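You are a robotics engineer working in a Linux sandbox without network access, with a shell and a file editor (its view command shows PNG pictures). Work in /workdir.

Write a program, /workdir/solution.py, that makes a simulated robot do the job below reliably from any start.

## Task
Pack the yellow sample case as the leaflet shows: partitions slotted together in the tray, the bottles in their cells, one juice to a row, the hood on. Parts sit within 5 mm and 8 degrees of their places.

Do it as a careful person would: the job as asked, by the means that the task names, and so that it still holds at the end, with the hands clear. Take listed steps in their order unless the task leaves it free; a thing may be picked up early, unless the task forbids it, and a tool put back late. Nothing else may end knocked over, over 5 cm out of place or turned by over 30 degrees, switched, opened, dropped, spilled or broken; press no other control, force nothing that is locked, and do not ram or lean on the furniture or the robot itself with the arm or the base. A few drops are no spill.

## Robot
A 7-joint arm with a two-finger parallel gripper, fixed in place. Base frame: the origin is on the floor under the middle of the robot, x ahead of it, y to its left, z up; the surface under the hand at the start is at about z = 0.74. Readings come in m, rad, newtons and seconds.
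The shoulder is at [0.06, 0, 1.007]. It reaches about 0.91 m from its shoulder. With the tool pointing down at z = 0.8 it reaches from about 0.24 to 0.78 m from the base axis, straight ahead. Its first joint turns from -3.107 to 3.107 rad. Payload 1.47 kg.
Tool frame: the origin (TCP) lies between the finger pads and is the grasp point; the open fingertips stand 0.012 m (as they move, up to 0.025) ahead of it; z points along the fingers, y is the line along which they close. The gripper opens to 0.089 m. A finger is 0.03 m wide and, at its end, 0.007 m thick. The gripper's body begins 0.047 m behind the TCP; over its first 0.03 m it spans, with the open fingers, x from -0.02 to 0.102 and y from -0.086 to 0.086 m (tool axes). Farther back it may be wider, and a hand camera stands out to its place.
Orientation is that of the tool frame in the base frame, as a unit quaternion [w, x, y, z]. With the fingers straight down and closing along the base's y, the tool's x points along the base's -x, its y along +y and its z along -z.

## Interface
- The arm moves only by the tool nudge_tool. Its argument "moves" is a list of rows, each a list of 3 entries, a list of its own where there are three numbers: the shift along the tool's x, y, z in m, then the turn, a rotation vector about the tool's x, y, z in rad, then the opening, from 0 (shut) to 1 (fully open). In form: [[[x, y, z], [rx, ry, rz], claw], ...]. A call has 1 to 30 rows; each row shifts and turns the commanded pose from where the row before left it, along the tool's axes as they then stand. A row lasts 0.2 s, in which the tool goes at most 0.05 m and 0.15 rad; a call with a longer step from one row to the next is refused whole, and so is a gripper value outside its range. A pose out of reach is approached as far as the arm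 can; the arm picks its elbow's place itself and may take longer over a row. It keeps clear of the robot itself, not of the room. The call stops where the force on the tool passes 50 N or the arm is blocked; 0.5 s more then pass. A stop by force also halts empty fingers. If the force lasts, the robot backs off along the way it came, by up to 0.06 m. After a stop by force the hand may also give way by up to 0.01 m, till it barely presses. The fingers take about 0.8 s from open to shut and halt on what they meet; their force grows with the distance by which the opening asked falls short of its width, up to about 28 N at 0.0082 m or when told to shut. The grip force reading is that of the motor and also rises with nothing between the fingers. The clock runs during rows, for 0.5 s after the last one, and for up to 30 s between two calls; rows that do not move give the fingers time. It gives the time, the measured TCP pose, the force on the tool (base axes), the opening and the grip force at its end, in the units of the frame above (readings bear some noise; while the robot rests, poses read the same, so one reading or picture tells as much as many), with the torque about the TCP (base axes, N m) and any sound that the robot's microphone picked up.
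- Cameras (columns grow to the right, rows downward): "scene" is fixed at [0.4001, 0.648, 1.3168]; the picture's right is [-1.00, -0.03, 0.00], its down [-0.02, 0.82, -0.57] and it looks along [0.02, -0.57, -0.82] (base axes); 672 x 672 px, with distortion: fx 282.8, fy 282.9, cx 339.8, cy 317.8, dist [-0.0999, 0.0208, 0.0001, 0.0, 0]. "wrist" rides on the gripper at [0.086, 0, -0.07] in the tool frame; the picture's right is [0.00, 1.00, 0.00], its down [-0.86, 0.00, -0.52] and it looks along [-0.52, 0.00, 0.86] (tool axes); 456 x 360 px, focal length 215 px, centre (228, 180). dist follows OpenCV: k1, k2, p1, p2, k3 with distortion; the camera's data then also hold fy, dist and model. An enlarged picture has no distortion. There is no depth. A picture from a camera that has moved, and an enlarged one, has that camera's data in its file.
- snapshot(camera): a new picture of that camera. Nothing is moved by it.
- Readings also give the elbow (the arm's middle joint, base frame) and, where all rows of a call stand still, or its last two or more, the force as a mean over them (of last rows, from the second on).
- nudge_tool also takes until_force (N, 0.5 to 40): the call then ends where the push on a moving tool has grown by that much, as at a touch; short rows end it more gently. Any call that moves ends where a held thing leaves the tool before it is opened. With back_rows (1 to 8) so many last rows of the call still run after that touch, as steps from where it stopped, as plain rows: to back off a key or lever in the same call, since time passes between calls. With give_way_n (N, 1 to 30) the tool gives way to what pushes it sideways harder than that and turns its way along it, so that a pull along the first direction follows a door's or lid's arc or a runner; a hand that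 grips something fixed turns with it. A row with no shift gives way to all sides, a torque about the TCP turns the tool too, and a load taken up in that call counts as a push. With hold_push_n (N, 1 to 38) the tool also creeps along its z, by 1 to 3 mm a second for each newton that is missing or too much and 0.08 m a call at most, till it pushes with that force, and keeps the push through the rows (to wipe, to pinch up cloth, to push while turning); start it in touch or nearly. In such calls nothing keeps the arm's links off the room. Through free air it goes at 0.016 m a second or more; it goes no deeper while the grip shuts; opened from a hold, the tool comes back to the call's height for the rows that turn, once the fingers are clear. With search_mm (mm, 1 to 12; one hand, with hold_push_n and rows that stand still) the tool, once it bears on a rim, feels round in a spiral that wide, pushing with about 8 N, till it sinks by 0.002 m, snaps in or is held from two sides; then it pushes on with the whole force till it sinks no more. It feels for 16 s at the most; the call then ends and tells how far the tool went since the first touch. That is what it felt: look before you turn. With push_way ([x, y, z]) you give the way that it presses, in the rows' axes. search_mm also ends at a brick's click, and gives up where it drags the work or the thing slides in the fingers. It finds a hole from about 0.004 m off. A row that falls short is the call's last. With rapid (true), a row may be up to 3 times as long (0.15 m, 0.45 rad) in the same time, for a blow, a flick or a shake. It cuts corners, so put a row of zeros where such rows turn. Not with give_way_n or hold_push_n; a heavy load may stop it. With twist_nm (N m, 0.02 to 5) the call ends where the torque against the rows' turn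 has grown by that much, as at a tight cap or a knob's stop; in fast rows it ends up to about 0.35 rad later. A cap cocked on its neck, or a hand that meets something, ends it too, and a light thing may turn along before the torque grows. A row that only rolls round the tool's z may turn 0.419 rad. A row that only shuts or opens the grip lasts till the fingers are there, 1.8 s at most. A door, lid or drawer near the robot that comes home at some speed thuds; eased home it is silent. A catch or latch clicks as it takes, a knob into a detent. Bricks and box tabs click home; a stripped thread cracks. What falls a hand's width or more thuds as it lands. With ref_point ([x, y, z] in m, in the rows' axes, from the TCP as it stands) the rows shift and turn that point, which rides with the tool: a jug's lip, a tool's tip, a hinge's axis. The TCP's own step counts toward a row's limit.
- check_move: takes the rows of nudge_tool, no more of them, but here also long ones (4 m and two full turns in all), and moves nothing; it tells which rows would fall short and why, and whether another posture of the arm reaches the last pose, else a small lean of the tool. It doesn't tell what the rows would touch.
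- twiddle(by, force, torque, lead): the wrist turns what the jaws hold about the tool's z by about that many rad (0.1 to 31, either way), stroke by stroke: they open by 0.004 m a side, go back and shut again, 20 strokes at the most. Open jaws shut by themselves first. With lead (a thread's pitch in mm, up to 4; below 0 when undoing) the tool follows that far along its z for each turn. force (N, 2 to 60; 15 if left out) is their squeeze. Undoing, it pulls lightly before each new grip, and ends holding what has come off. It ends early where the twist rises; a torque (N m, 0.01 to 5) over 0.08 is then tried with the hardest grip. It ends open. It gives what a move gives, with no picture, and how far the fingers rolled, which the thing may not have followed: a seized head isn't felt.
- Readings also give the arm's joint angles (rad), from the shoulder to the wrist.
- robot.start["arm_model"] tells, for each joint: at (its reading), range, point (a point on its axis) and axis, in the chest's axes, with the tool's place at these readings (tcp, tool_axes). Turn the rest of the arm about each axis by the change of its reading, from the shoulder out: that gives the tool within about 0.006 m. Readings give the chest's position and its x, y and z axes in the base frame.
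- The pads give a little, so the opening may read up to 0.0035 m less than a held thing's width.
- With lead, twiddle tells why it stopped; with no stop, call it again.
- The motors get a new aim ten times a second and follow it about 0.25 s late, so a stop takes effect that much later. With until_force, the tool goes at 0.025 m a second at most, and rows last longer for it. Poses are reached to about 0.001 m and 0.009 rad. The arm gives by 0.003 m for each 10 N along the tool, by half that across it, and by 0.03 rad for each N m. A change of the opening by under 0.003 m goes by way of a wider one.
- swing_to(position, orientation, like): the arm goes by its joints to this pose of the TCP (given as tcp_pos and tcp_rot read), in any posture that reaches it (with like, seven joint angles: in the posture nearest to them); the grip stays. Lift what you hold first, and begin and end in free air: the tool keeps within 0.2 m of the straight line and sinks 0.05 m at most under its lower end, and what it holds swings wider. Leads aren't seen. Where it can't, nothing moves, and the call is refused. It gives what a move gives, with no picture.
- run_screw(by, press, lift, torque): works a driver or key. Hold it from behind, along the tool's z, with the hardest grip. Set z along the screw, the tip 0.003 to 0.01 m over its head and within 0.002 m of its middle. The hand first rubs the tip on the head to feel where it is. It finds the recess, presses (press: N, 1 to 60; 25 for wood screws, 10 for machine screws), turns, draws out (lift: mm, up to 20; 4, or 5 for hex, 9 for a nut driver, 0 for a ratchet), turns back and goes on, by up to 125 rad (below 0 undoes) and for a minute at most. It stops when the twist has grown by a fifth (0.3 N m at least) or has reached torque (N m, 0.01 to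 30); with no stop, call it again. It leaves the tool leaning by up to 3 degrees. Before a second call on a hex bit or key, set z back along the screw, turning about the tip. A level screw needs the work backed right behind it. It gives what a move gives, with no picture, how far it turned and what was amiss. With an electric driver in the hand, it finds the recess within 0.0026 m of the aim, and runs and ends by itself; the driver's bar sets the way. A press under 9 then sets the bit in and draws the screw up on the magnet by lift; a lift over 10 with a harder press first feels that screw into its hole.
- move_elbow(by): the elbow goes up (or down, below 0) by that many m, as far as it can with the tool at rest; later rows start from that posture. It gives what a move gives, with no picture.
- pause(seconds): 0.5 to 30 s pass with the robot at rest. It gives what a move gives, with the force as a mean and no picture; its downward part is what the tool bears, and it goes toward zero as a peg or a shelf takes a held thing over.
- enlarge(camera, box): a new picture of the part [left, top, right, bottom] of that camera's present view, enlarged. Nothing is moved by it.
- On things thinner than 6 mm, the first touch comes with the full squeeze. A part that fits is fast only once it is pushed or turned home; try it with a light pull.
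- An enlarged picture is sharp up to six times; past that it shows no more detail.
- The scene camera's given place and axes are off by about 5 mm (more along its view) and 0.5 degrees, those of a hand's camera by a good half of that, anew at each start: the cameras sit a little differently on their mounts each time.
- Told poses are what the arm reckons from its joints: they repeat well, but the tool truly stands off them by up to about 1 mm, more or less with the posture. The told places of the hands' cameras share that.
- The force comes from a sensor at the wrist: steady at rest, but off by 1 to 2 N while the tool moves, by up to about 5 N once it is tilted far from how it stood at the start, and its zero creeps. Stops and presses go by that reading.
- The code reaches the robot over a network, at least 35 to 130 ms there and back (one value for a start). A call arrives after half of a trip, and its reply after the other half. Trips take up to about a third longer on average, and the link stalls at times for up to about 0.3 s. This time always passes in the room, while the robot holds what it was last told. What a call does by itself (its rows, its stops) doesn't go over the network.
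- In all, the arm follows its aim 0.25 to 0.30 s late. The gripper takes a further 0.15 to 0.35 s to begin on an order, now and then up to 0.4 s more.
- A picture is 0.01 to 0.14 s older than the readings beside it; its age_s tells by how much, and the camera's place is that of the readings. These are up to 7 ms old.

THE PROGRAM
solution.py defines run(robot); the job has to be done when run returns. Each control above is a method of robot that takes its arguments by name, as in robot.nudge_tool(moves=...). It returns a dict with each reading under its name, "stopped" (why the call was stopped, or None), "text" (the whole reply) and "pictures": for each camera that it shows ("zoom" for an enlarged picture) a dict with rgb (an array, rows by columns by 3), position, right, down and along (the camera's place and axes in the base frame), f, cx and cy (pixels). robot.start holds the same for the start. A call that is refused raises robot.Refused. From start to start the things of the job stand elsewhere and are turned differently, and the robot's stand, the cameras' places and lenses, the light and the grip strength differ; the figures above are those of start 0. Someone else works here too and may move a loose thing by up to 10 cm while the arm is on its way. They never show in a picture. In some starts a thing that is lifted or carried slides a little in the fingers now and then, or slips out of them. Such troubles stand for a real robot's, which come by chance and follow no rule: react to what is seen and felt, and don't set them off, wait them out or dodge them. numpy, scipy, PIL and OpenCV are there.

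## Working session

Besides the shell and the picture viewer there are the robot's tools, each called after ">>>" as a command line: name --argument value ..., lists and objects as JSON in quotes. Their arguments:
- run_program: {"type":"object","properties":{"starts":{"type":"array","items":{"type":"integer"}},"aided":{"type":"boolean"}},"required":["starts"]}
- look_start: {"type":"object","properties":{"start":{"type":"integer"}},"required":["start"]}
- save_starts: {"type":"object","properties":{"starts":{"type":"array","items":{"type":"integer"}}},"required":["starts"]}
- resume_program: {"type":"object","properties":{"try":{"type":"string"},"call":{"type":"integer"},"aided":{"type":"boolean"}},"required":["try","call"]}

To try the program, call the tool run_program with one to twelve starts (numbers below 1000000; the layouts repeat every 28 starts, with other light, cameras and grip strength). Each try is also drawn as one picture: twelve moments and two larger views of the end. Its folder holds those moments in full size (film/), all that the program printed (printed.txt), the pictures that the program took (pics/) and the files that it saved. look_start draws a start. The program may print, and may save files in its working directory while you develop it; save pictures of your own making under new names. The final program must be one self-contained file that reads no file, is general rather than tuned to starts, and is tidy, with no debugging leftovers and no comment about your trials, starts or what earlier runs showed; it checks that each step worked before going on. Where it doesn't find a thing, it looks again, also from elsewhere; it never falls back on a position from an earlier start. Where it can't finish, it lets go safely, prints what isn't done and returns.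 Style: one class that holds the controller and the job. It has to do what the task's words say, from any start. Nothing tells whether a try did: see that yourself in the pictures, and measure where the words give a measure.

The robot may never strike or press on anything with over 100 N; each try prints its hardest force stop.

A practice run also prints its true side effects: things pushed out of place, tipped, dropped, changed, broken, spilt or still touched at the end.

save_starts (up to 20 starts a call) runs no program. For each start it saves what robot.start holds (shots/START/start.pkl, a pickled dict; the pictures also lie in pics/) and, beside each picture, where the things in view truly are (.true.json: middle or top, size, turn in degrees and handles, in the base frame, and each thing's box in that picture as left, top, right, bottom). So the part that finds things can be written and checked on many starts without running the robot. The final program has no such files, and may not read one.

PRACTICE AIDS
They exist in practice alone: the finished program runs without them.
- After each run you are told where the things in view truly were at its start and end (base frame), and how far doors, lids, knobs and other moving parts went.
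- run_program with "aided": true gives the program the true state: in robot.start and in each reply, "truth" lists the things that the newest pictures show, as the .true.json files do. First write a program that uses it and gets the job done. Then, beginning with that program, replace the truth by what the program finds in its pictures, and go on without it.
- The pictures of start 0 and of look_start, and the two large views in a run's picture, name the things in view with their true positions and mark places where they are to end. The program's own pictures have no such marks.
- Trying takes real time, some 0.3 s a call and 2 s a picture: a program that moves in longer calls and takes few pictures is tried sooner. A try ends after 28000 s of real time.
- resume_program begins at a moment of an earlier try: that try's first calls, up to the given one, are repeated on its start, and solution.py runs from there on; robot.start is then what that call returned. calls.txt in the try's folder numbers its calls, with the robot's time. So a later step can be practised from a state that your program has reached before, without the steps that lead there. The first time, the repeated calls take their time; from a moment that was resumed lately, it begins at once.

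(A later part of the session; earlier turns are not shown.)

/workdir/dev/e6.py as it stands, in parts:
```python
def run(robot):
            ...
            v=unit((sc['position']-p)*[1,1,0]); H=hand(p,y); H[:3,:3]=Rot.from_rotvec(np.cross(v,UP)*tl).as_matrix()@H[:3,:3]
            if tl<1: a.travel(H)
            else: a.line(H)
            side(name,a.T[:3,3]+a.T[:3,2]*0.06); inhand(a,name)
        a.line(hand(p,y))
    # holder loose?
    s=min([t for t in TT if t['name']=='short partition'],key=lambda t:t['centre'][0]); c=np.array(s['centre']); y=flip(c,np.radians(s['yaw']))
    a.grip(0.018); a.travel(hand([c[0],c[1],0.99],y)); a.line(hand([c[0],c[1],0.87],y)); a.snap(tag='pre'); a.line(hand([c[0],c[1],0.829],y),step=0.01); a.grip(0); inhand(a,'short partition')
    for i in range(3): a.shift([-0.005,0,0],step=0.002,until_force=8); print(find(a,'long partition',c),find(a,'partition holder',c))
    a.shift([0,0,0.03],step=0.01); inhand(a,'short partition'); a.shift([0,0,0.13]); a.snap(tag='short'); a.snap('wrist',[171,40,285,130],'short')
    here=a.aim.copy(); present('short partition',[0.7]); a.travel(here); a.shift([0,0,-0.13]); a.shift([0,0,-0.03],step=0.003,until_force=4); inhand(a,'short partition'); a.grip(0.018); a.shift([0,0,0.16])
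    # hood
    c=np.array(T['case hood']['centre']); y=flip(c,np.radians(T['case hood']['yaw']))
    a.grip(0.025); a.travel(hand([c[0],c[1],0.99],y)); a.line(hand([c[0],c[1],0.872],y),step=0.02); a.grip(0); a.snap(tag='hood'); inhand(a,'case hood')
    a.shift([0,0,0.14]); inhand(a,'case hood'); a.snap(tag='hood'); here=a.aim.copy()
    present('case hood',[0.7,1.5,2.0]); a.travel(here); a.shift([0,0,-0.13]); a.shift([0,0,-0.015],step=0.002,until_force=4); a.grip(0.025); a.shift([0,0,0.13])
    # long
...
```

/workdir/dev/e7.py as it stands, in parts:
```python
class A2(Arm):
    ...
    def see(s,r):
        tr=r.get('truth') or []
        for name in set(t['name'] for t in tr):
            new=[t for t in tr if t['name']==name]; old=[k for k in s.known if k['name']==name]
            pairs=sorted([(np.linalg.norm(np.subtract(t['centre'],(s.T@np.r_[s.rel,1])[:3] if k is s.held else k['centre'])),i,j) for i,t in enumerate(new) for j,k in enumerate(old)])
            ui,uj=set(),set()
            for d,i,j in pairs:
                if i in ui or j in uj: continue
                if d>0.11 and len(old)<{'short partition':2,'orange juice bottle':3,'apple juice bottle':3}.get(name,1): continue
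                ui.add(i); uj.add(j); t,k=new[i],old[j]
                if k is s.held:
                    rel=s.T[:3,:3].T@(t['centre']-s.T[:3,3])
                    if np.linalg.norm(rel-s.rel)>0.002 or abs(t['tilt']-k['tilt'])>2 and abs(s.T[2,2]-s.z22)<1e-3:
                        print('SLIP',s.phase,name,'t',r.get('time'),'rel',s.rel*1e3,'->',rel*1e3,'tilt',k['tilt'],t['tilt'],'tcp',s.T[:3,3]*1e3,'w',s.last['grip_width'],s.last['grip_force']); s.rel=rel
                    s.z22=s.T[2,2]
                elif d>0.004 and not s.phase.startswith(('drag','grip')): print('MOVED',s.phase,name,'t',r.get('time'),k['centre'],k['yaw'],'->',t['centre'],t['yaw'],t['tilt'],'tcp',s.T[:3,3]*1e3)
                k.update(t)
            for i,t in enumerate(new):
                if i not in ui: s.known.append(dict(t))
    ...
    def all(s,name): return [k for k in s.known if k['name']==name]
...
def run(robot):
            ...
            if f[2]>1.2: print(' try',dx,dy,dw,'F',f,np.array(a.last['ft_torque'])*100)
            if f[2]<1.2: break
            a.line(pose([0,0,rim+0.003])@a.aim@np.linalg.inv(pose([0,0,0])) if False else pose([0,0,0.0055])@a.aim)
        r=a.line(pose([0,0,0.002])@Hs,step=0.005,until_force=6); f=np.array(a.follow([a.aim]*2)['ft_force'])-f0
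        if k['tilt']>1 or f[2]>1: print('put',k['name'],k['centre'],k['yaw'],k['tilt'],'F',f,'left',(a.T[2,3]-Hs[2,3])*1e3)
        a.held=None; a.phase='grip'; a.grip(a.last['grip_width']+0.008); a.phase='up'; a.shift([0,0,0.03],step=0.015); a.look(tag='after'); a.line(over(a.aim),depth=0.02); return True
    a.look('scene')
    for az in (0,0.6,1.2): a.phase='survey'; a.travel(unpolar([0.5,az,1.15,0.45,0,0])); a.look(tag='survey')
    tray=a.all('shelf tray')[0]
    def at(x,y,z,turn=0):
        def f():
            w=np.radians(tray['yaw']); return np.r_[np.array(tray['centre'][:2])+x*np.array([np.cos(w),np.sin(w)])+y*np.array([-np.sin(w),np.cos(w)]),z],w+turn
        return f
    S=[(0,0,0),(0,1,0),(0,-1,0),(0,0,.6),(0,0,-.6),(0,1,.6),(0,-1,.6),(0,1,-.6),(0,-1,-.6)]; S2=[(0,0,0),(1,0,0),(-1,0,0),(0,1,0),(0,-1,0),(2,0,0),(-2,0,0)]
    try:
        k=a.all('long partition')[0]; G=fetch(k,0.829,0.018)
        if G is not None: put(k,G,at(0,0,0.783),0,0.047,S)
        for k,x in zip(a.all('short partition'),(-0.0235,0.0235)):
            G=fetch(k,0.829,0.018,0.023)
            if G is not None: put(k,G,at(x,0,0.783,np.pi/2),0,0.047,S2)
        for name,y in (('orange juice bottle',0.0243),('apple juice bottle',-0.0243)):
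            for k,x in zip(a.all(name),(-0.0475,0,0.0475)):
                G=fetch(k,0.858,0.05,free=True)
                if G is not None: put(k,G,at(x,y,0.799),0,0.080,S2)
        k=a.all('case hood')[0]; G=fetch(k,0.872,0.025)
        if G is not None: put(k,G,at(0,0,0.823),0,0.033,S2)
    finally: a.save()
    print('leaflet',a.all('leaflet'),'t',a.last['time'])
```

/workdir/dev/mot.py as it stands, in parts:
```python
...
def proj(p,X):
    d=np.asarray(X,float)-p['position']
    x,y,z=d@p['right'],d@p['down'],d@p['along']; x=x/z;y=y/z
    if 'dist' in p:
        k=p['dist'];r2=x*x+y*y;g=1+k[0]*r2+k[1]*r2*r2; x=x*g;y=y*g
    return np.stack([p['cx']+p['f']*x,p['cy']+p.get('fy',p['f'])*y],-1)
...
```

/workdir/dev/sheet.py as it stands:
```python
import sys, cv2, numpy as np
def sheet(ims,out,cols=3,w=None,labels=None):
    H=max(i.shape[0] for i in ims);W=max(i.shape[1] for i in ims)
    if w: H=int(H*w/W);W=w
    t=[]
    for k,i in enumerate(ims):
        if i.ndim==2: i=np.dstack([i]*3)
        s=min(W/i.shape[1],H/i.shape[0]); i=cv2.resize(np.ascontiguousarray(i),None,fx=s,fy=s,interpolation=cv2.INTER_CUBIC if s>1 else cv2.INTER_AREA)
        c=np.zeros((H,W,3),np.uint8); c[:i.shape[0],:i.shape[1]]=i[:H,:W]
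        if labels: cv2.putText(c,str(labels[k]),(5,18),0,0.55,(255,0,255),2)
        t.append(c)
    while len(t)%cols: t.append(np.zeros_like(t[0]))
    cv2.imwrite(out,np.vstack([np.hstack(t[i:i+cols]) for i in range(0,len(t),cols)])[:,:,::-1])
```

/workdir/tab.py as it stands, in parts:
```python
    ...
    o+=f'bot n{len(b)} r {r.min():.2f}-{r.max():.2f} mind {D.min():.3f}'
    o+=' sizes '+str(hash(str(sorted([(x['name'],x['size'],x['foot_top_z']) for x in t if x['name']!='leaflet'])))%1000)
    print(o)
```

View /tmp/s.png

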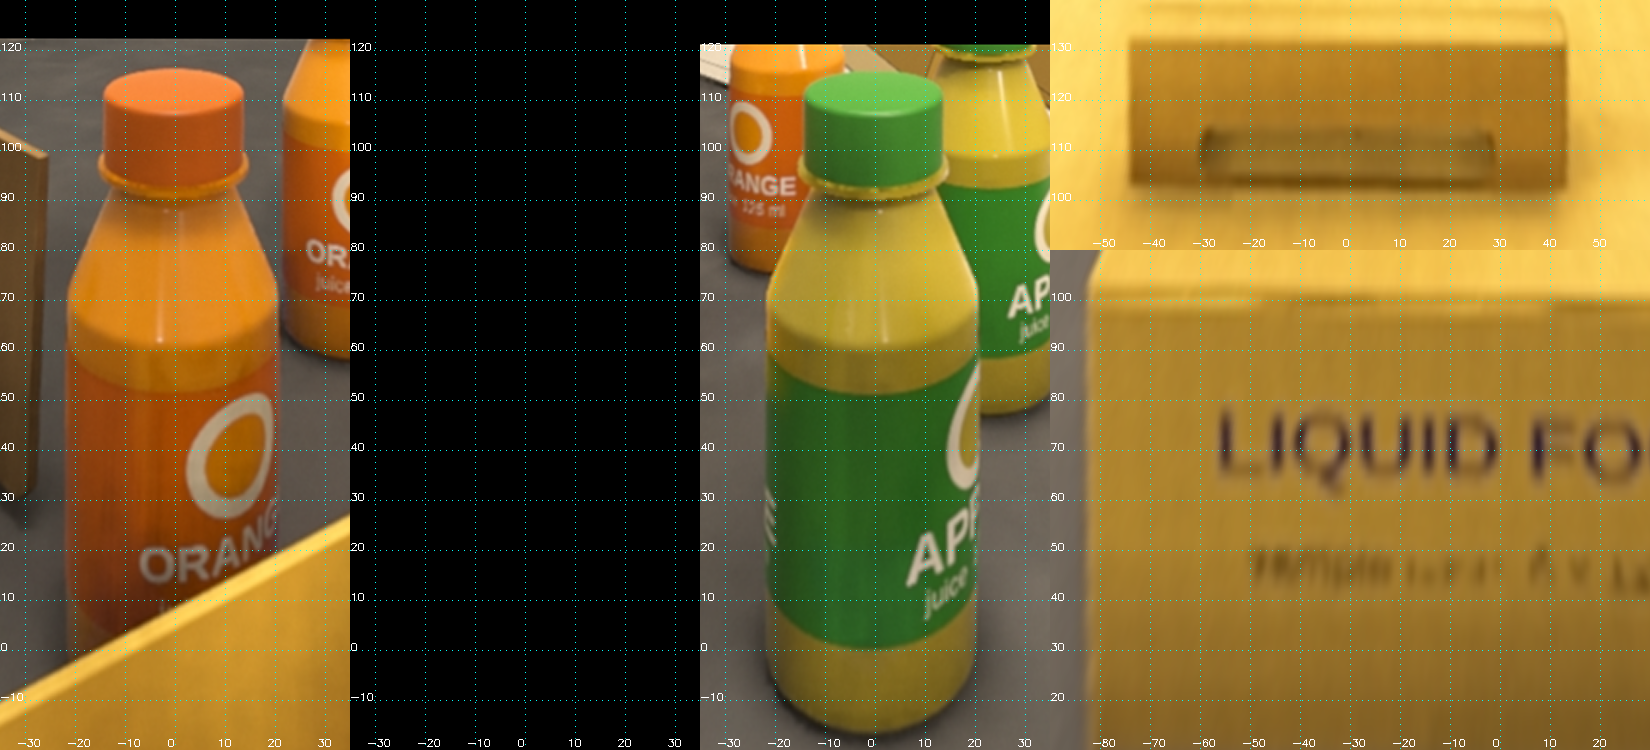

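```bash
mkdir -p /workdir/src; cd /workdir; cat > src/a_geometry.py <<'E'
"""Pack the sample case: partitions, two rows of bottles, hood.

The parts are found in pictures of the hand camera by fitting models of their shapes. Right before a part
goes in, it is measured in the fingers, in the same picture as the tray. Lengths are in metres unless a
name or a remark says mm; poses are 4 x 4 matrices in the base frame.
"""
from itertools import product
from types import SimpleNamespace as Rec

import cv2
import numpy as np
from scipy.ndimage import gaussian_filter1d
from scipy.spatial import ConvexHull
from scipy.spatial.transform import Rotation

MM = 0.001
DEG = np.pi / 180
UP = np.array([0.0, 0.0, 1.0])
SHOULDER = np.array([0.06, 0.0, 1.007])
TABLE = 0.74
inv = np.linalg.inv
norm = np.linalg.norm


def unit(v):
    return v / norm(v, axis=-1, keepdims=True)


def pose(place=(0, 0, 0), turn=(0, 0, 0)):
    T = np.eye(4)
    T[:3, :3] = Rotation.from_rotvec(turn).as_matrix()
    T[:3, 3] = place
    return T


def turn_of(T):
    return Rotation.from_matrix(T[:3, :3]).as_rotvec()


def apply(T, points):
    return points @ T[:3, :3].T + T[:3, 3]


def heading(T):
    return np.arctan2(T[1, 0], T[0, 0])


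def tilt(T):
    return np.arccos(np.clip(T[2, 2], -1, 1))


def raised(T, by):
    return pose(by * UP) @ T


def solid(corners, skin):
    """A convex body: its corners, the planes that bound it and points spread over its surface."""
    corners = np.array(corners, float) * MM
    planes = np.unique(ConvexHull(corners).equations.round(7), axis=0)
    return Rec(corners=corners, planes=planes, skin=np.array(skin, float) * MM)


def box(xs, ys, zs):
    grid = product(*(np.linspace(a, b, int(abs(b - a) / 8) + 2) for a, b in (xs, ys, zs)))
    skin = [p for p in grid if p[0] in xs or p[1] in ys or p[2] in zs]
    return solid(list(product(xs, ys, zs)), skin)


def circle(z, radius, count):
    return [(radius * np.cos(a), radius * np.sin(a), z) for a in np.arange(count) * 2 * np.pi / count]


def cone(z0, r0, z1, r1):
    levels = np.linspace((z0, r0), (z1, r1), int((z1 - z0) / 8) + 2)
    return solid(circle(z0, r0, 24) + circle(z1, r1, 24), [p for z, r in levels for p in circle(z, r, 14)])


def loop(points):
    return list(zip(points, points[1:] + points[:1]))


def rectangle(xs, ys, z):
    return loop([(xs[0], ys[0], z), (xs[1], ys[0], z), (xs[1], ys[1], z), (xs[0], ys[1], z)])


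def box_edges(xs, ys, zs):
    posts = [((x, y, zs[0]), (x, y, zs[1])) for x in xs for y in ys]
    return rectangle(xs, ys, zs[0]) + rectangle(xs, ys, zs[1]) + posts


def shape(solids, edges=(), flanks=()):
    """A model: solids, edges that show in a picture, and round flanks (z0, r0, z1, r1); given in mm."""
    return Rec(solids=solids, skin=np.vstack([s.skin for s in solids]),
               edges=np.array(edges, float).reshape(-1, 2, 3) * MM, flanks=np.array(flanks, float) * MM)


def card_shape(profile, spans):
    """A partition, 3 mm thick, from its outline (x, z) and the boxes (xs, zs) that fill it."""
    edges = [e for y in (-1.5, 1.5) for e in loop([(x, y, z) for x, z in profile])]
    edges += [((x, -1.5, z), (x, 1.5, z)) for x, z in profile]
    return shape([box(xs, (-1.5, 1.5), zs) for xs, zs in spans], edges)


def mirrored(half):
    return half + [(-x, z) for x, z in reversed(half)]


def tray_shape():
    solids = [box((-79, 79), (-50, 50), (0, 3))]
    edges = box_edges((-78.9, 78.9), (-49.9, 49.9), (0.5, 49.9))
    rim = []
    for s in (1, -1):
        solids += [box((-79, 79), (47 * s, 50 * s), (0, 50)), box((76 * s, 79 * s), (-47, 47), (0, 50))]
        solids += [box((70.5 * s, 76 * s), ys, (0, 50)) for ys in ((-47, -2.2), (2.2, 47))]
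        half = [(70.3, -46.6), (70.3, -2.2), (75.8, -2.2), (75.8, 2.2), (70.3, 2.2), (70.3, 46.6)]
        rim += [(x * s, y * s, 49.9) for x, y in half]
    return shape(solids, edges + loop(rim))


def bottle_shape():
    flanks = [(3, 21, 72.5, 21), (72.5, 21, 93, 11.5), (98.5, 14, 111.7, 14)]
    rings = [(2.5, 20.7), (18, 21), (63.8, 21), (72.5, 21), (111.7, 13.8)]
    return shape([cone(0, 21, 72.5, 21), cone(72.5, 21, 95, 11), cone(95, 14, 112, 14)],
                 [e for z, r in rings for e in loop(circle(z, r, 48))], flanks)


def hand_shape(opening):
    """Fingers, knuckles, body, camera and wrist in the tool frame, a little larger than they are."""
    gap = opening / MM / 2
    tip = 25.5 - 13 * (gap / 44.5) ** 2
    solids = [box((-22, 104), (-40, 40), (-110, -47)), box((-45, 45), (-55, 55), (-260, -77))]
    for s in (1, -1):
        solids += [box((-16, 16), (gap * s, (gap + 8) * s), (0, tip)),
                   box((-17, 17), (gap * s, (gap + 16) * s), (-30, 0)),
                   box((-20, 20), (gap * s, (gap + 44) * s), (-80, -30))]
    return shape(solids)


# Each model stands on its origin, with x along its length.
TRAY = tray_shape()
BOTTLE = bottle_shape()
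LONG = card_shape(
    mirrored([(72, 0), (75, 3), (75, 80), (29, 80), (25.7, 76.5), (25.7, 40), (21.3, 40), (21.3, 76.5), (18, 80)]),
    [((-75, 75), (0, 40)), ((-75, -25.7), (40, 80)), ((-21.3, 21.3), (40, 80)), ((25.7, 75), (40, 80))])
SHORT = card_shape(mirrored([(2.2, 40), (2.2, 3.5), (5.5, 0), (46, 0), (46, 80)]),
                   [((-46, 46), (40, 80)), ((-46, -2.2), (0, 40)), ((2.2, 46), (0, 40))])
HOOD = shape([box((-83.5, 83.5), (-54, 54), (0, 101.5)), box((-44, 44), (-3, 3), (101.5, 131))],
             box_edges((-83.4, 83.4), (-53.9, 53.9), (0.5, 101.4)) + rectangle((-44, 44), (-3, 3), 131))
HOLDER = shape([box((-40, 40), (-62, 62), (0, 24))], box_edges((-40, 40), (-62, 62), (0.5, 24)))
E
cat > dev/util.py <<'E'
import sys, pickle, glob, cv2, numpy as np
sys.path.insert(0,'/workdir/dev')
from sheet import sheet
np.set_printoptions(suppress=True,precision=1,linewidth=200)
def load(names):
    g={}; exec(compile(''.join(open(f'/workdir/src/{n}.py').read() for n in names),'sol','exec'),g); return g
E
cat > /tmp/a.py <<'E'
import sys; sys.path.insert(0,'dev')
from util import *; globals().update(load(['a_geometry']))
def camT(p):
    T=np.eye(4); T[:3]=np.stack([p['right'],p['down'],p['along'],p['position']],1); return T
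SH={'shelf tray':(TRAY,0),'case hood':(HOOD,0),'long partition':(LONG,1),'short partition':(SHORT,1),'partition holder':(HOLDER,1),'orange juice bottle':(BOTTLE,2),'apple juice bottle':(BOTTLE,3)}
H=np.zeros((2,4,120,200))
for s in range(100,108):
    P=pickle.load(open(f'runs/014_start{s}/pics.pkl','rb')); 
    px=np.vstack([p['rgb'][:210].reshape(-1,3) for p in P if p['tag']=='survey']).astype(float); v=px.max(1); sat=1-px.min(1)/(v+1)
    g=px[sat<.3]; g=g[g.sum(1)<np.percentile(g.sum(1),40)]; g=np.median(g,0); print(s,g)
    for p in P:
        if p['cam']!='wrist' or not p['tag'].startswith(('survey','pre','over')): continue
        C=inv(camT(p)); lab=np.full((360,456),-1,'i2')
        for t in sorted(p['truth'],key=lambda t:-norm(t['centre']-p['position'])):
            if t['name'] not in SH: continue
            sh,c=SH[t['name']]; T=pose(np.r_[t['centre'][:2],t['foot_top_z'][0]],(0,0,t['yaw']*DEG))
            for so in sh.solids:
                X=apply(C@T,so.corners)
                if X[:,2].min()<.02: continue
                u=X[:,:2]/X[:,2:]*p['f']+[p['cx'],p['cy']]; cv2.fillConvexPoly(lab,cv2.convexHull(u.astype('i4')),c if t['tilt']<5 else 9)
        lab[205:]=-1
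        for w,gain in enumerate((1,g.mean()/g)):
            hsv=cv2.cvtColor((cv2.GaussianBlur(p['rgb'],(0,0),.8)*gain/255).astype('f4'),cv2.COLOR_RGB2HSV)
            for c in range(4):
                m=cv2.erode((lab==c).astype('u1'),np.ones((9,9)))>0
                h=np.histogram2d(hsv[m][:,1],hsv[m][:,0],[np.linspace(0,1.0001,121),np.linspace(0,150,201)])[0]; H[w,c]+=h/max(h.sum(),1000)
out=[]
for w in range(2):
    L=np.clip(np.log(H[w]/H[w].sum((1,2),keepdims=True)*2e4+1)/5,0,1)
    im=np.zeros((120,200,3)); 
    for c,col in enumerate(((0,0,1),(0,1,0),(1,0,0),(.3,.3,.3))): im+=L[c][...,None]*col
    im=cv2.resize((np.clip(im,0,1)*255).astype('u1'),None,fx=6,fy=3.5,interpolation=0)
    for h in range(0,150,10): im[::4,h*8]=255; cv2.putText(im,str(h),(h*8,12),0,.4,(255,255,255))
    for k in range(10): im[k*42,::6]=255; cv2.putText(im,str(k/10),(0,k*42),0,.4,(255,255,255))
    out.append(im)
cv2.imwrite('/tmp/s.png',np.vstack(out)[...,::-1])
E
python /tmp/a.py
```

```text
100 [75. 69. 62.]
101 [59. 65. 66.]
102 [86. 83. 78.]
103 [63. 62. 61.]
104 [73. 73. 69.]
105 [78. 78. 74.]
106 [83. 78. 76.]
107 [83. 81. 79.]
```

View /tmp/s.png

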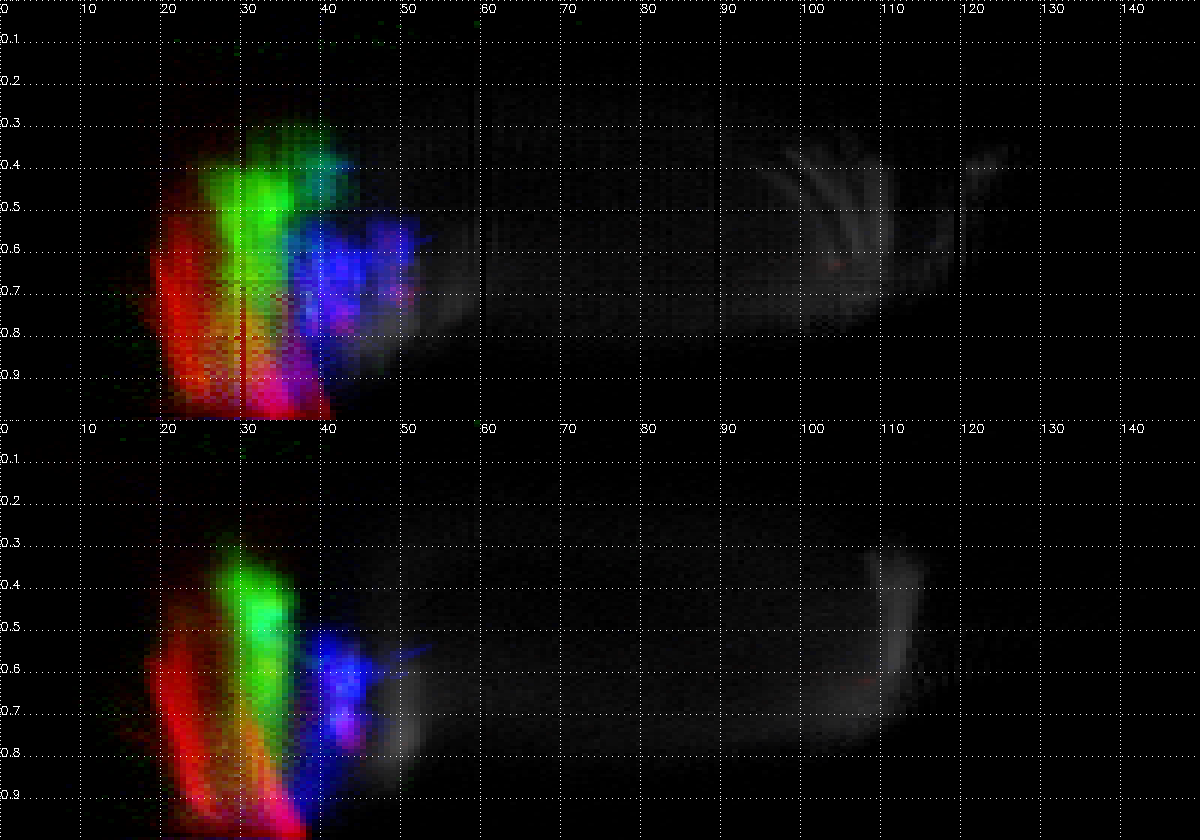

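```bash
cd /workdir; cat > /tmp/a.py <<'E'
import sys,json,re; sys.path.insert(0,'dev')
from util import *; globals().update(load(['a_geometry']))
L={}
for f in glob.glob('runs/*/pics.pkl'):
    s=int(re.search(r'start(\d+)',f)[1])%28
    try: P=pickle.load(open(f,'rb'))
    except: continue
    for p in P:
        for t in p.get('truth') or []:
            if t['name']=='leaflet': L[s]=t
for s in range(28):
    T=json.load(open(f'shots/{s}/pics/000_scene.true.json'))['things']
    for t in T:
        if t['name']=='leaflet': L[s]=t
    if s not in L: continue
    F=pose(np.r_[L[s]['centre'][:2],.74],(0,0,L[s]['yaw']*DEG)); o=[]
    for t in T:
        q=apply(inv(F),np.array(t['centre']))*1e3
        if t['name']!='leaflet' and abs(q[0])<260 and q[1]>-96-130: o.append('%s(%.0f,%.0f)'%(t['name'][:5],q[0],-q[1]-96.5))
    print(s,*o)
E
python /tmp/a.py
```

```text
0 orang(-118,89) apple(15,78)
3 orang(7,94) apple(107,103)
6 orang(-134,104) orang(-229,52) apple(163,61)
8 shelf(-134,112)
10 apple(136,107)
12
16 orang(-120,92) orang(52,83) apple(175,56)
17 orang(-161,117)
18
19 apple(-79,59)
20 apple(144,123)
21 apple(-126,110)
22 orang(44,58) orang(-193,120) orang(184,98) apple(114,96)
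23 orang(-190,106) apple(-49,109)
```

```bash
cd /workdir; cat > src/b_helpers.py <<'E'


def ray_hits(solids, eye, points, shrink=0.0):
    """Whether the stretch from the eye to each point passes through one of the solids."""
    hit = np.zeros(len(points), bool)
    for body in solids:
        outside = body.planes[:, :3] @ eye + body.planes[:, 3] + shrink
        rate = (points - eye) @ body.planes[:, :3].T + 1e-12
        at = -outside / rate
        hit |= np.where(rate < 0, at, 0).max(1, initial=0) < np.where(rate > 0, at, 1).min(1, initial=1)
    return hit


def gap_to(solids, points):
    """How far the nearest of the points is from the solids, at least; below 0 inside."""
    return min((points @ s.planes[:, :3].T + s.planes[:, 3]).max(1).min() for s in solids)


def outline(model, eye):
    """The model's edges, with the lines along which its round flanks turn away from the eye."""
    edges = [model.edges]
    for z0, r0, z1, r1 in model.flanks:
        cosine = (r0 + (r1 - r0) * (eye[2] - z0) / (z1 - z0)) / max(norm(eye[:2]), 1e-6)
        if abs(cosine) < 0.95:
            for a in np.arctan2(eye[1], eye[0]) + np.arccos(cosine) * np.array([1, -1]):
                edges.append([[(r * np.cos(a), r * np.sin(a), z) for z, r in ((z0, r0), (z1, r1))]])
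    return np.concatenate(edges)


def pixels(view, points):
    """Where points in the camera's frame show in the picture."""
    return view.f * points[..., :2] / np.maximum(points[..., 2:], 1e-3) + view.centre


def sample(image, at):
    at = np.ascontiguousarray(at, np.float32)
    return cv2.remap(image, at, None, cv2.INTER_LINEAR, borderMode=cv2.BORDER_CONSTANT)


def shadow(view, model, T):
    """The pixels that a model covers at a pose."""
    mask = np.zeros(view.rgb.shape[:2], np.uint8)
    for body in model.solids:
        corners = pixels(view, apply(inv(view.camera) @ T, body.corners))
        cv2.fillConvexPoly(mask, cv2.convexHull(np.clip(corners, -2e4, 2e4).round().astype(np.int32)), 1)
    return cv2.dilate(mask, np.ones((3, 3))) > 0


def colour_classes(rgb):
    """How surely each pixel of a white-balanced picture is of each colour of the job, from 0 to 1."""
    hue, sat, value = cv2.split(cv2.cvtColor(rgb / 255, cv2.COLOR_RGB2HSV))

    def over(x, edge, width):
        return np.clip((x - edge) / width + 0.5, 0, 1)

    lit = over(value, 0.09, 0.06)
    warm = over(hue, 8, 6) * over(-hue, -37, 3)
    return {'yellow': lit * over(hue, 36.5, 3) * over(-hue, -62, 6) * over(sat, 0.42, 0.1),
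            'green': lit * over(hue, 68, 10) * over(-hue, -150, 10) * over(sat, 0.28, 0.1),
            'orange': lit * warm * np.maximum(over(-hue, -26.5, 3) * over(sat, 0.45, 0.1), over(sat, 0.76, 0.1)),
            'brown': lit * warm * over(hue, 25.5, 3) * over(sat, 0.31, 0.08) * over(-sat, -0.82, 0.1)}


def climb(score, guesses, spread, random, rounds=4, brood=1500):
    """Random search: keep the best guesses and try ever closer round them. Gives the best and its score."""
    for _ in range(rounds):
        best = guesses[np.argsort(-score(guesses))[:30]]
        spread = spread * 0.45
        guesses = np.vstack([best, best[random.integers(len(best), size=brood)]
                             + spread * random.normal(size=(brood, len(spread)))])
    scores = score(guesses)
    return guesses[scores.argmax()], scores.max()


def freedom(x=0.0, y=0.0, z=0.0, rx=0.0, ry=0.0, rz=0.0):
    """How uncertain a pose is along and about its axes; given in mm and degrees."""
    return np.r_[np.array([x, y, z]) * MM, np.array([rx, ry, rz]) * DEG]
E
cat > src/d_eyes.py <<'E'

    # ---------------------------------------------------------------- seeing

    def view_of(self, picture):
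        """A picture with the tool's pose and what is needed to measure in it."""
        view = Rec(rgb=picture['rgb'].astype(np.float32), f=picture['f'], tool=self.tool.copy(),
                   centre=np.array([picture['cx'], picture['cy']]) - 0.5, hand=hand_shape(self.width))
        view.camera = view.tool @ self.mount
        self.develop(view)
        return view

    def develop(self, view):
        balanced = cv2.GaussianBlur(view.rgb * self.gain, (0, 0), 0.7)
        view.classes = colour_classes(balanced)
        view.classes['bottle'] = sum(view.classes[c] for c in ('orange', 'green', 'yellow')).clip(0, 1)
        red, green, blue = cv2.split(balanced)
        view.tones = cv2.merge([(red + green + blue) / 3, red - green, 0.7 * (green - blue)])

    def balance(self, views):
        """Take the colour cast from the grey table, the darker part of all that has little colour."""
        rgb = np.vstack([v.rgb[~shadow(v, v.hand, v.tool)] for v in views])
        grey = rgb[rgb.min(1) > 0.7 * rgb.max(1)]
        grey = np.median(grey[grey.sum(1) <= np.percentile(grey.sum(1), 40)], axis=0)
        self.gain = (grey.mean() / grey).astype(np.float32)
        self.table_tone = grey.mean()
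        for view in views:
            self.develop(view)

    def edge_points(self, part, view):
        """Points on the part's edges that the camera can see, and the edges' directions (part's frame)."""
        to_camera = inv(view.camera) @ part.T
        eye = inv(to_camera)[:3, 3]
        edges = outline(part.shape, eye)
        along = edges[:, 1] - edges[:, 0]
        ends = apply(to_camera, edges)
        seen_length = norm(np.diff(pixels(view, ends), axis=1)[:, 0], axis=1)
        counts = np.where(seen_length > 2, np.clip(seen_length / 7, 1, 150), 0).astype(int)
        which = np.repeat(np.arange(len(edges)), counts)
        share = np.concatenate([(np.arange(n) + 1) / (n + 1) for n in counts])
        points = edges[which, 0] + along[which] * share[:, None]
        at = pixels(view, apply(to_camera, points))
        keep = ((at > 4) & (at < np.array(view.rgb.shape[1::-1]) - 5)).all(1)
        keep[keep] = ~ray_hits(part.shape.solids, eye, points[keep], shrink=0.4 * MM)
        for model, T in [(view.hand, view.tool)] + [(p.shape, p.T) for p in self.known() if p is not part]:
            into = inv(T) @ part.T
            keep[keep] = ~ray_hits(model.solids, apply(into, eye), apply(into, points[keep]))
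        return points[keep], unit(along[which][keep])

    def edge_profiles(self, part, view, frame, reach):
        """For each edge point: how much each place across it looks like that edge, the step between those
        places, and how far the point moves across with each of the part's and the camera's six freedoms."""
        points, along = self.edge_points(part, view)
        if not len(points):
            return np.zeros((0, 101)), np.zeros(0), np.zeros((0, 12))
        to_camera = inv(view.camera) @ part.T
        X = apply(to_camera, points)
        across = np.cross(X, along @ to_camera[:3, :3].T)
        across /= norm(across[:, :2], axis=1, keepdims=True)
        step = np.maximum(reach / 50, 0.4 * X[:, 2] / view.f)
        offsets = np.arange(-50, 51) * (step * view.f / X[:, 2])[:, None]
        at = pixels(view, X)[:, None] + offsets[..., None] * across[:, None, :2]
        within = sample(np.ones(view.rgb.shape[:2], np.float32), at[:, np.clip(np.arange(101) + np.repeat(
            [-6, 6], [50, 51]), 0, 100)]) > 0.99
        contrast = 5 * norm(gaussian_filter1d(sample(view.tones, at), 2, axis=1, order=1), axis=2) * within

        # The part's own colour has to lie on the side where the model has its body.
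        colour = np.pad(sample(view.classes[part.tint], at), ((0, 0), (5, 5)), mode='edge')
        eye = inv(to_camera)[:3, 3]
        for side, own in ((-1, colour[:, :-10]), (1, colour[:, 10:])):
            beside = X + side * 0.9 * MM * across * [1, 1, 0]
            body = ray_hits(part.shape.solids, eye, apply(inv(to_camera), 5 * beside))
            contrast *= np.where(body[:, None], 0.25 + 0.75 * own, 1 - 0.4 * own)

        to_frame = inv(frame) @ view.camera
        normal = across @ to_frame[:3, :3].T
        moves = np.hstack([normal, np.cross(apply(to_frame, X), normal), -across, -np.cross(X, across)])
        return contrast, step, moves

    def fit(self, part, views, free, frame=None, mount_free=freedom()):
        """Move the part's model onto its edges in the views, within its freedom about `frame` (its own by
        default), and the camera's mount within its own. Gives the share of the edges that were found."""
        frame = part.T.copy() if frame is None else frame
        T0, mount0 = part.T.copy(), self.mount.copy()
        spread = np.r_[free, mount_free]
        x = np.zeros(12)
        wide = max(3 * (free[:3].max() + 0.06 * free[3:].max() + mount_free.max()), 5 * MM)
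        for stage, reach in enumerate((wide, max(wide / 3, 4 * MM), 3 * MM, 2 * MM, 2 * MM)):
            contrast, step, moves = (np.concatenate(a) for a in zip(
                *(self.edge_profiles(part, view, frame, reach) for view in views)))
            if len(step) < 12:
                part.T, self.mount = T0, mount0
                return 0.0
            moves *= spread
            if stage < 2:
                x = self.search_edges(contrast, moves / step[:, None], x, (spread > 0) * (1.0, 0.3)[stage])
            else:
                x, support = self.snap_to_edges(contrast, step, moves, x)
            d = x * spread
            part.T = frame @ pose(d[:3], d[3:6]) @ inv(frame) @ T0
            self.mount = mount0 @ pose(d[6:9], d[9:])
            for view in views:
                view.camera = view.tool @ self.mount
        return support

    def search_edges(self, contrast, moves, x, spread):
        rows = self.random.permutation(len(moves))[:600]
        merit = np.pad(contrast[rows] / (contrast[rows] + 20), ((0, 0), (1, 1)))

        def score(guesses):
            at = np.clip(51.5 + (guesses - x) @ moves[rows].T, 0, 102).astype(int)
            return merit[np.arange(len(rows)), at].sum(1) - 0.25 * (guesses ** 2).sum(1)

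        guesses = x + 1.2 * spread * self.random.normal(size=(4000, 12))
        return climb(score, np.vstack([x, guesses]), spread, self.random)[0]

    @staticmethod
    def snap_to_edges(contrast, step, moves, x):
        """Robust least squares on the nearest clear edge of each profile."""
        near = np.maximum(0.7 * MM, 4 * step)
        peaks = (contrast[:, 1:-1] > contrast[:, :-2]) & (contrast[:, 1:-1] >= contrast[:, 2:])
        merit = peaks * contrast[:, 1:-1] * np.exp(-0.5 * (np.arange(-49, 50) * (step / near)[:, None]) ** 2)
        rows, best = np.arange(len(step)), merit.argmax(1) + 1
        before, peak, after = (contrast[rows, best + k] for k in (-1, 0, 1))
        found = (best - 50 + 0.5 * (before - after) / np.minimum(before - 2 * peak + after, -1e-6)) * step
        trust = peak ** 2 / (peak ** 2 + 12 ** 2) * (merit.max(1) > 1)
        noise = 0.5 * near
        d = np.zeros(12)
        for _ in range(8):
            weight = trust / (noise ** 2 + 2 * (found - moves @ d) ** 2)
            d = np.linalg.solve(moves.T * weight @ moves + np.eye(12), moves.T @ (weight * found) - x)
        return x + d, np.mean((trust > 0.15) & (abs(found - moves @ d) < near))

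    def evidence(self, view, tint):
        """Per pixel: 1 for the colour, -1 for bare ground, 0 for what may hide it; and what is in sight."""
        coloured = np.clip(view.classes['bottle'] + view.classes['brown'], 0, 1)
        own = view.classes[tint] + (0.6 * view.classes['yellow'] if tint == 'green' else 0)
        bright = view.tones[..., 0] > 1.6 * self.table_tone
        merit = own * view.unclaimed - (1 - coloured) * np.where(bright, 0.5, 1)
        return cv2.merge([(merit * view.in_sight).astype(np.float32), view.in_sight.astype(np.float32)])

    def seek(self, points, tint, views):
        """The place and heading on the table at which the points best fall on that colour in all views."""
        images = [self.evidence(view, tint) for view in views]
        points = points[self.random.permutation(len(points))[:130]].astype(np.float32)

        def score(guesses, points=points):
            x, y, yaw = guesses.T.astype(np.float32)[..., None]
            cos, sin = np.cos(yaw), np.sin(yaw)
            world = cv2.merge([x + cos * points[:, 0] - sin * points[:, 1], y + sin * points[:, 0] + cos * points[:, 1],
                               0 * x + points[:, 2] + np.float32(TABLE)])
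            total = sum(sample(image, pixels(view, cv2.transform(world, inv(view.camera)[:3])))
                        for view, image in zip(views, images))
            return (total[..., 0] / np.maximum(total[..., 1], 2)).mean(1)

        grid = np.array(list(product(np.arange(-0.35, 1.0, 0.012), np.arange(-0.75, 1.0, 0.012), [0])))
        grid = grid[abs(norm(grid[:, :2] - SHOULDER[:2], axis=1) - 0.58) < 0.37]
        seeds = grid[np.argsort(-score(grid, points[:20] * np.float32([0.4, 0.4, 1])))[:250]]
        guesses = np.repeat(seeds, 12, axis=0) + self.random.normal(size=(3000, 3)) * [0.006, 0.006, 4]
        (x, y, yaw), merit = climb(score, guesses, np.array([0.02, 0.02, 0.6]), self.random, brood=400)
        return pose((x, y, TABLE), (0, 0, yaw)), merit
E
cat > dev/t1.py <<'E'
import sys,time; sys.path.insert(0,'dev')
from util import *
src=open('src/a_geometry.py').read()+open('src/b_helpers.py').read()+'class P:\n'+open('src/d_eyes.py').read()
exec(compile(src,'sol','exec'))
c,s_=np.cos(31.1*DEG),np.sin(31.1*DEG); NOM=np.array([[0,-c,-s_,.0862],[1,0,0,0],[0,-s_,c,-.0704],[0,0,0,1]])
SH={'shelf tray':(TRAY,'yellow'),'case hood':(HOOD,'yellow'),'long partition':(LONG,'brown'),'short partition':(SHORT,'brown'),'partition holder':(HOLDER,'brown'),'orange juice bottle':(BOTTLE,'bottle'),'apple juice bottle':(BOTTLE,'bottle')}
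class Q(P):
    def __init__(s): s.mount=NOM.copy(); s.gain=np.ones(3,'f4'); s.random=np.random.default_rng(0); s.parts=[]
    def known(s): return s.parts
    def v(s,p):
        if 'T' in p: s.tool=p['T']
        else: s.tool=np.eye(4); s.tool[:3,:3]=p['R']; s.tool[:3,3]=p['tcp']
        s.width=p['w']; return s.view_of(p)
    def truth(s,p):
        s.parts=[Rec(name=t['name'],shape=SH[t['name']][0],tint=SH[t['name']][1],T=pose(np.array(t['centre'])-UP*t['size'][2]/2,(0,0,t['yaw']*DEG)),t=t) for t in p['truth'] if t['name'] in SH]
        return s.parts
    def draw(s,v,parts,k=2):
        im=cv2.resize(v.rgb.astype('u1'),None,fx=k,fy=k,interpolation=cv2.INTER_CUBIC)
        for p in parts:
            pts,_=s.edge_points(p,v)
            for u in pixels(v,apply(inv(v.camera)@p.T,pts)): cv2.circle(im,tuple((((u+.5)*k-.5)*8).astype(int).tolist()),8,(0,255,255),-1,cv2.LINE_AA,3)
        return im
E
cat > /tmp/a.py <<'E'
exec(open('dev/t1.py').read())
P8=pickle.load(open('runs/008_start3/pics.pkl','rb')); q=Q(); V=[q.v(P8[i]) for i in (1,3,5,7,8)]; q.balance([q.v(P8[i]) for i in (0,2,4)]); V=[q.v(P8[i]) for i in (1,3,5,7,8)]
tray=[p for p in q.truth(P8[0]) if p.name=='shelf tray'][0]; tray.T=pose((.004,-.003,0))@tray.T
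t=time.time(); print(q.fit(tray,V,freedom(5,5,rz=3),mount_free=freedom(3,3,3,.3,.3,.3)),time.time()-t); D=inv(NOM)@q.mount; print(D[:3,3]*1e3,turn_of(D)*1e3,tray.T[:3,3]*1e3,heading(tray.T)/DEG)
ims=[q.draw(V[0],[tray])]
for i,name in ((9,'part'),(13,'part'),(15,'hood'),(19,'orange'),(21,'apple')):
    v=q.v(P8[i]); ps=q.truth(P8[i]); ps=sorted([p for p in ps if name in p.name],key=lambda p:norm(p.T[:3,3]-v.tool[:3,3]))[:4 if name=='part' else 1]
    for p in ps:
        T0=p.T.copy(); p.T=p.T@pose((.004,.003,0),(0,0,.03)); t=time.time(); su=q.fit(p,[v],freedom(5,5,rz=3*(p.shape is not BOTTLE),rx=2*('n partition' in 'n '+p.name[-9:]))); D=inv(T0)@p.T; print(p.name,'%.2f'%su,D[:3,3]*1e3,turn_of(D)/DEG,'%.2f'%(time.time()-t))
    ims.append(q.draw(v,ps))
sheet(ims,'/tmp/s.png',3,w=640)
ims=[]
for i in range(28,38,2):
    v=q.v(P8[i]); m=shadow(v,v.hand,v.tool); im=v.rgb.copy()*1.5; im[m,0]+=70; ims.append(im.clip(0,255).astype('u1'))
sheet(ims,'/tmp/s2.png',3,w=400)
E
python /tmp/a.py
```

```text
Traceback (most recent call last):
  File "/tmp/a.py", line 2, in <module>
    P8=pickle.load(open('runs/008_start3/pics.pkl','rb')); q=Q(); V=[q.v(P8[i]) for i in (1,3,5,7,8)]; q.balance([q.v(P8[i]) for i in (0,2,4)]); V=[q.v(P8[i]) for i in (1,3,5,7,8)]
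                                                                                                       ~~~~~~~~~^^^^^^^^^^^^^^^^^^^^^^^^^^^^^^^
  File "sol", line 250, in balance
IndexError: index -1 is out of bounds for axis 0 with size 0
```

View /tmp/s.png

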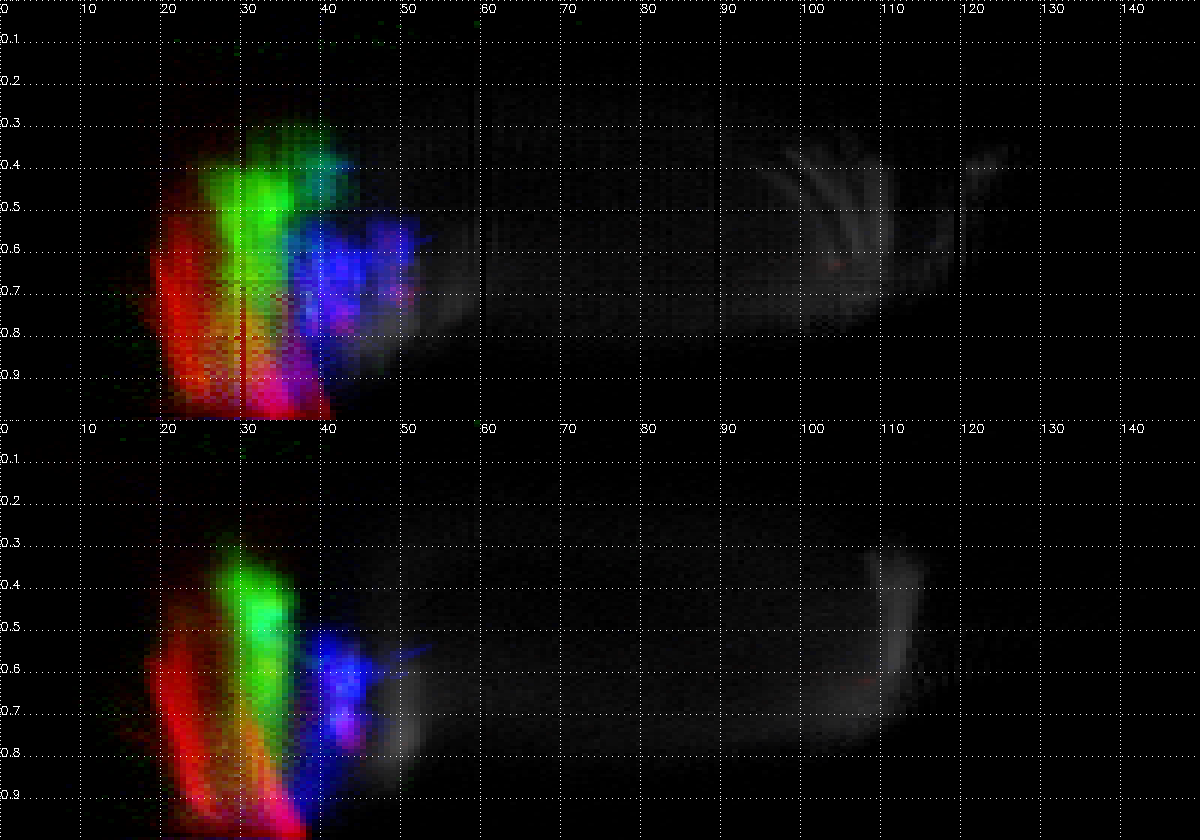

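View /tmp/s2.png

```text
The path /tmp/s2.png does not exist. Please provide a valid path.
```

```bash
cd /workdir; python - <<'E'
s=open('src/a_geometry.py').read()
s=s.replace('''    """Fingers, knuckles, body, camera and wrist in the tool frame, a little larger than they are."""''','''    """Palm, knuckles and fingers in the tool frame, a little larger than they are."""''')
s=s.replace("solids = [box((-22, 104), (-40, 40), (-110, -47)), box((-45, 45), (-55, 55), (-260, -77))]","solids = [box((-22, 30), (-60, 60), (-110, -47))]")
s+='''WRIST = shape([box((20, 104), (-40, 40), (-110, -47)), box((-48, 48), (-55, 55), (-300, -77))])  # with the camera
'''
open('src/a_geometry.py','w').write(s)
E
python /tmp/a.py
```

```text
0.9104788341429563 0.22420835494995117
[-2.9  0.6  2.8] [1.2 2.3 0.1] [458.5 207.8 740. ] -179.1773070266868
short partition 0.83 [1.5 3.7 0. ] [ 1.2  0.  -0.3] 0.03
long partition 0.96 [ 1.6 -0.3  0. ] [-2.2 -0.  -0.5] 0.04
short partition 0.95 [ 0.8 -0.5  0. ] [-2.3 -0.  -0.5] 0.03
partition holder 0.85 [0.7 1.2 0. ] [ 0.   0.  -0.6] 0.02
long partition 0.89 [ 0.4 -1.6  0. ] [-2.5 -0.  -0.4] 0.04
short partition 1.00 [ 0.5 -2.8  0. ] [-2.9 -0.  -0.5] 0.02
partition holder 0.96 [-0.2  0.6  0. ] [ 0.   0.  -0.5] 0.02
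short partition 0.83 [0.1 3.8 0. ] [ 0.1  0.  -0.3] 0.02
case hood 0.94 [-1.2  0.1  0. ] [ 0.   0.  -0.5] 0.04
orange juice bottle 0.85 [-0.8 -0.1  0. ] [0.  0.  1.7] 0.05
apple juice bottle 0.92 [ 0.9 -0.6  0. ] [0.  0.  1.7] 0.05
```

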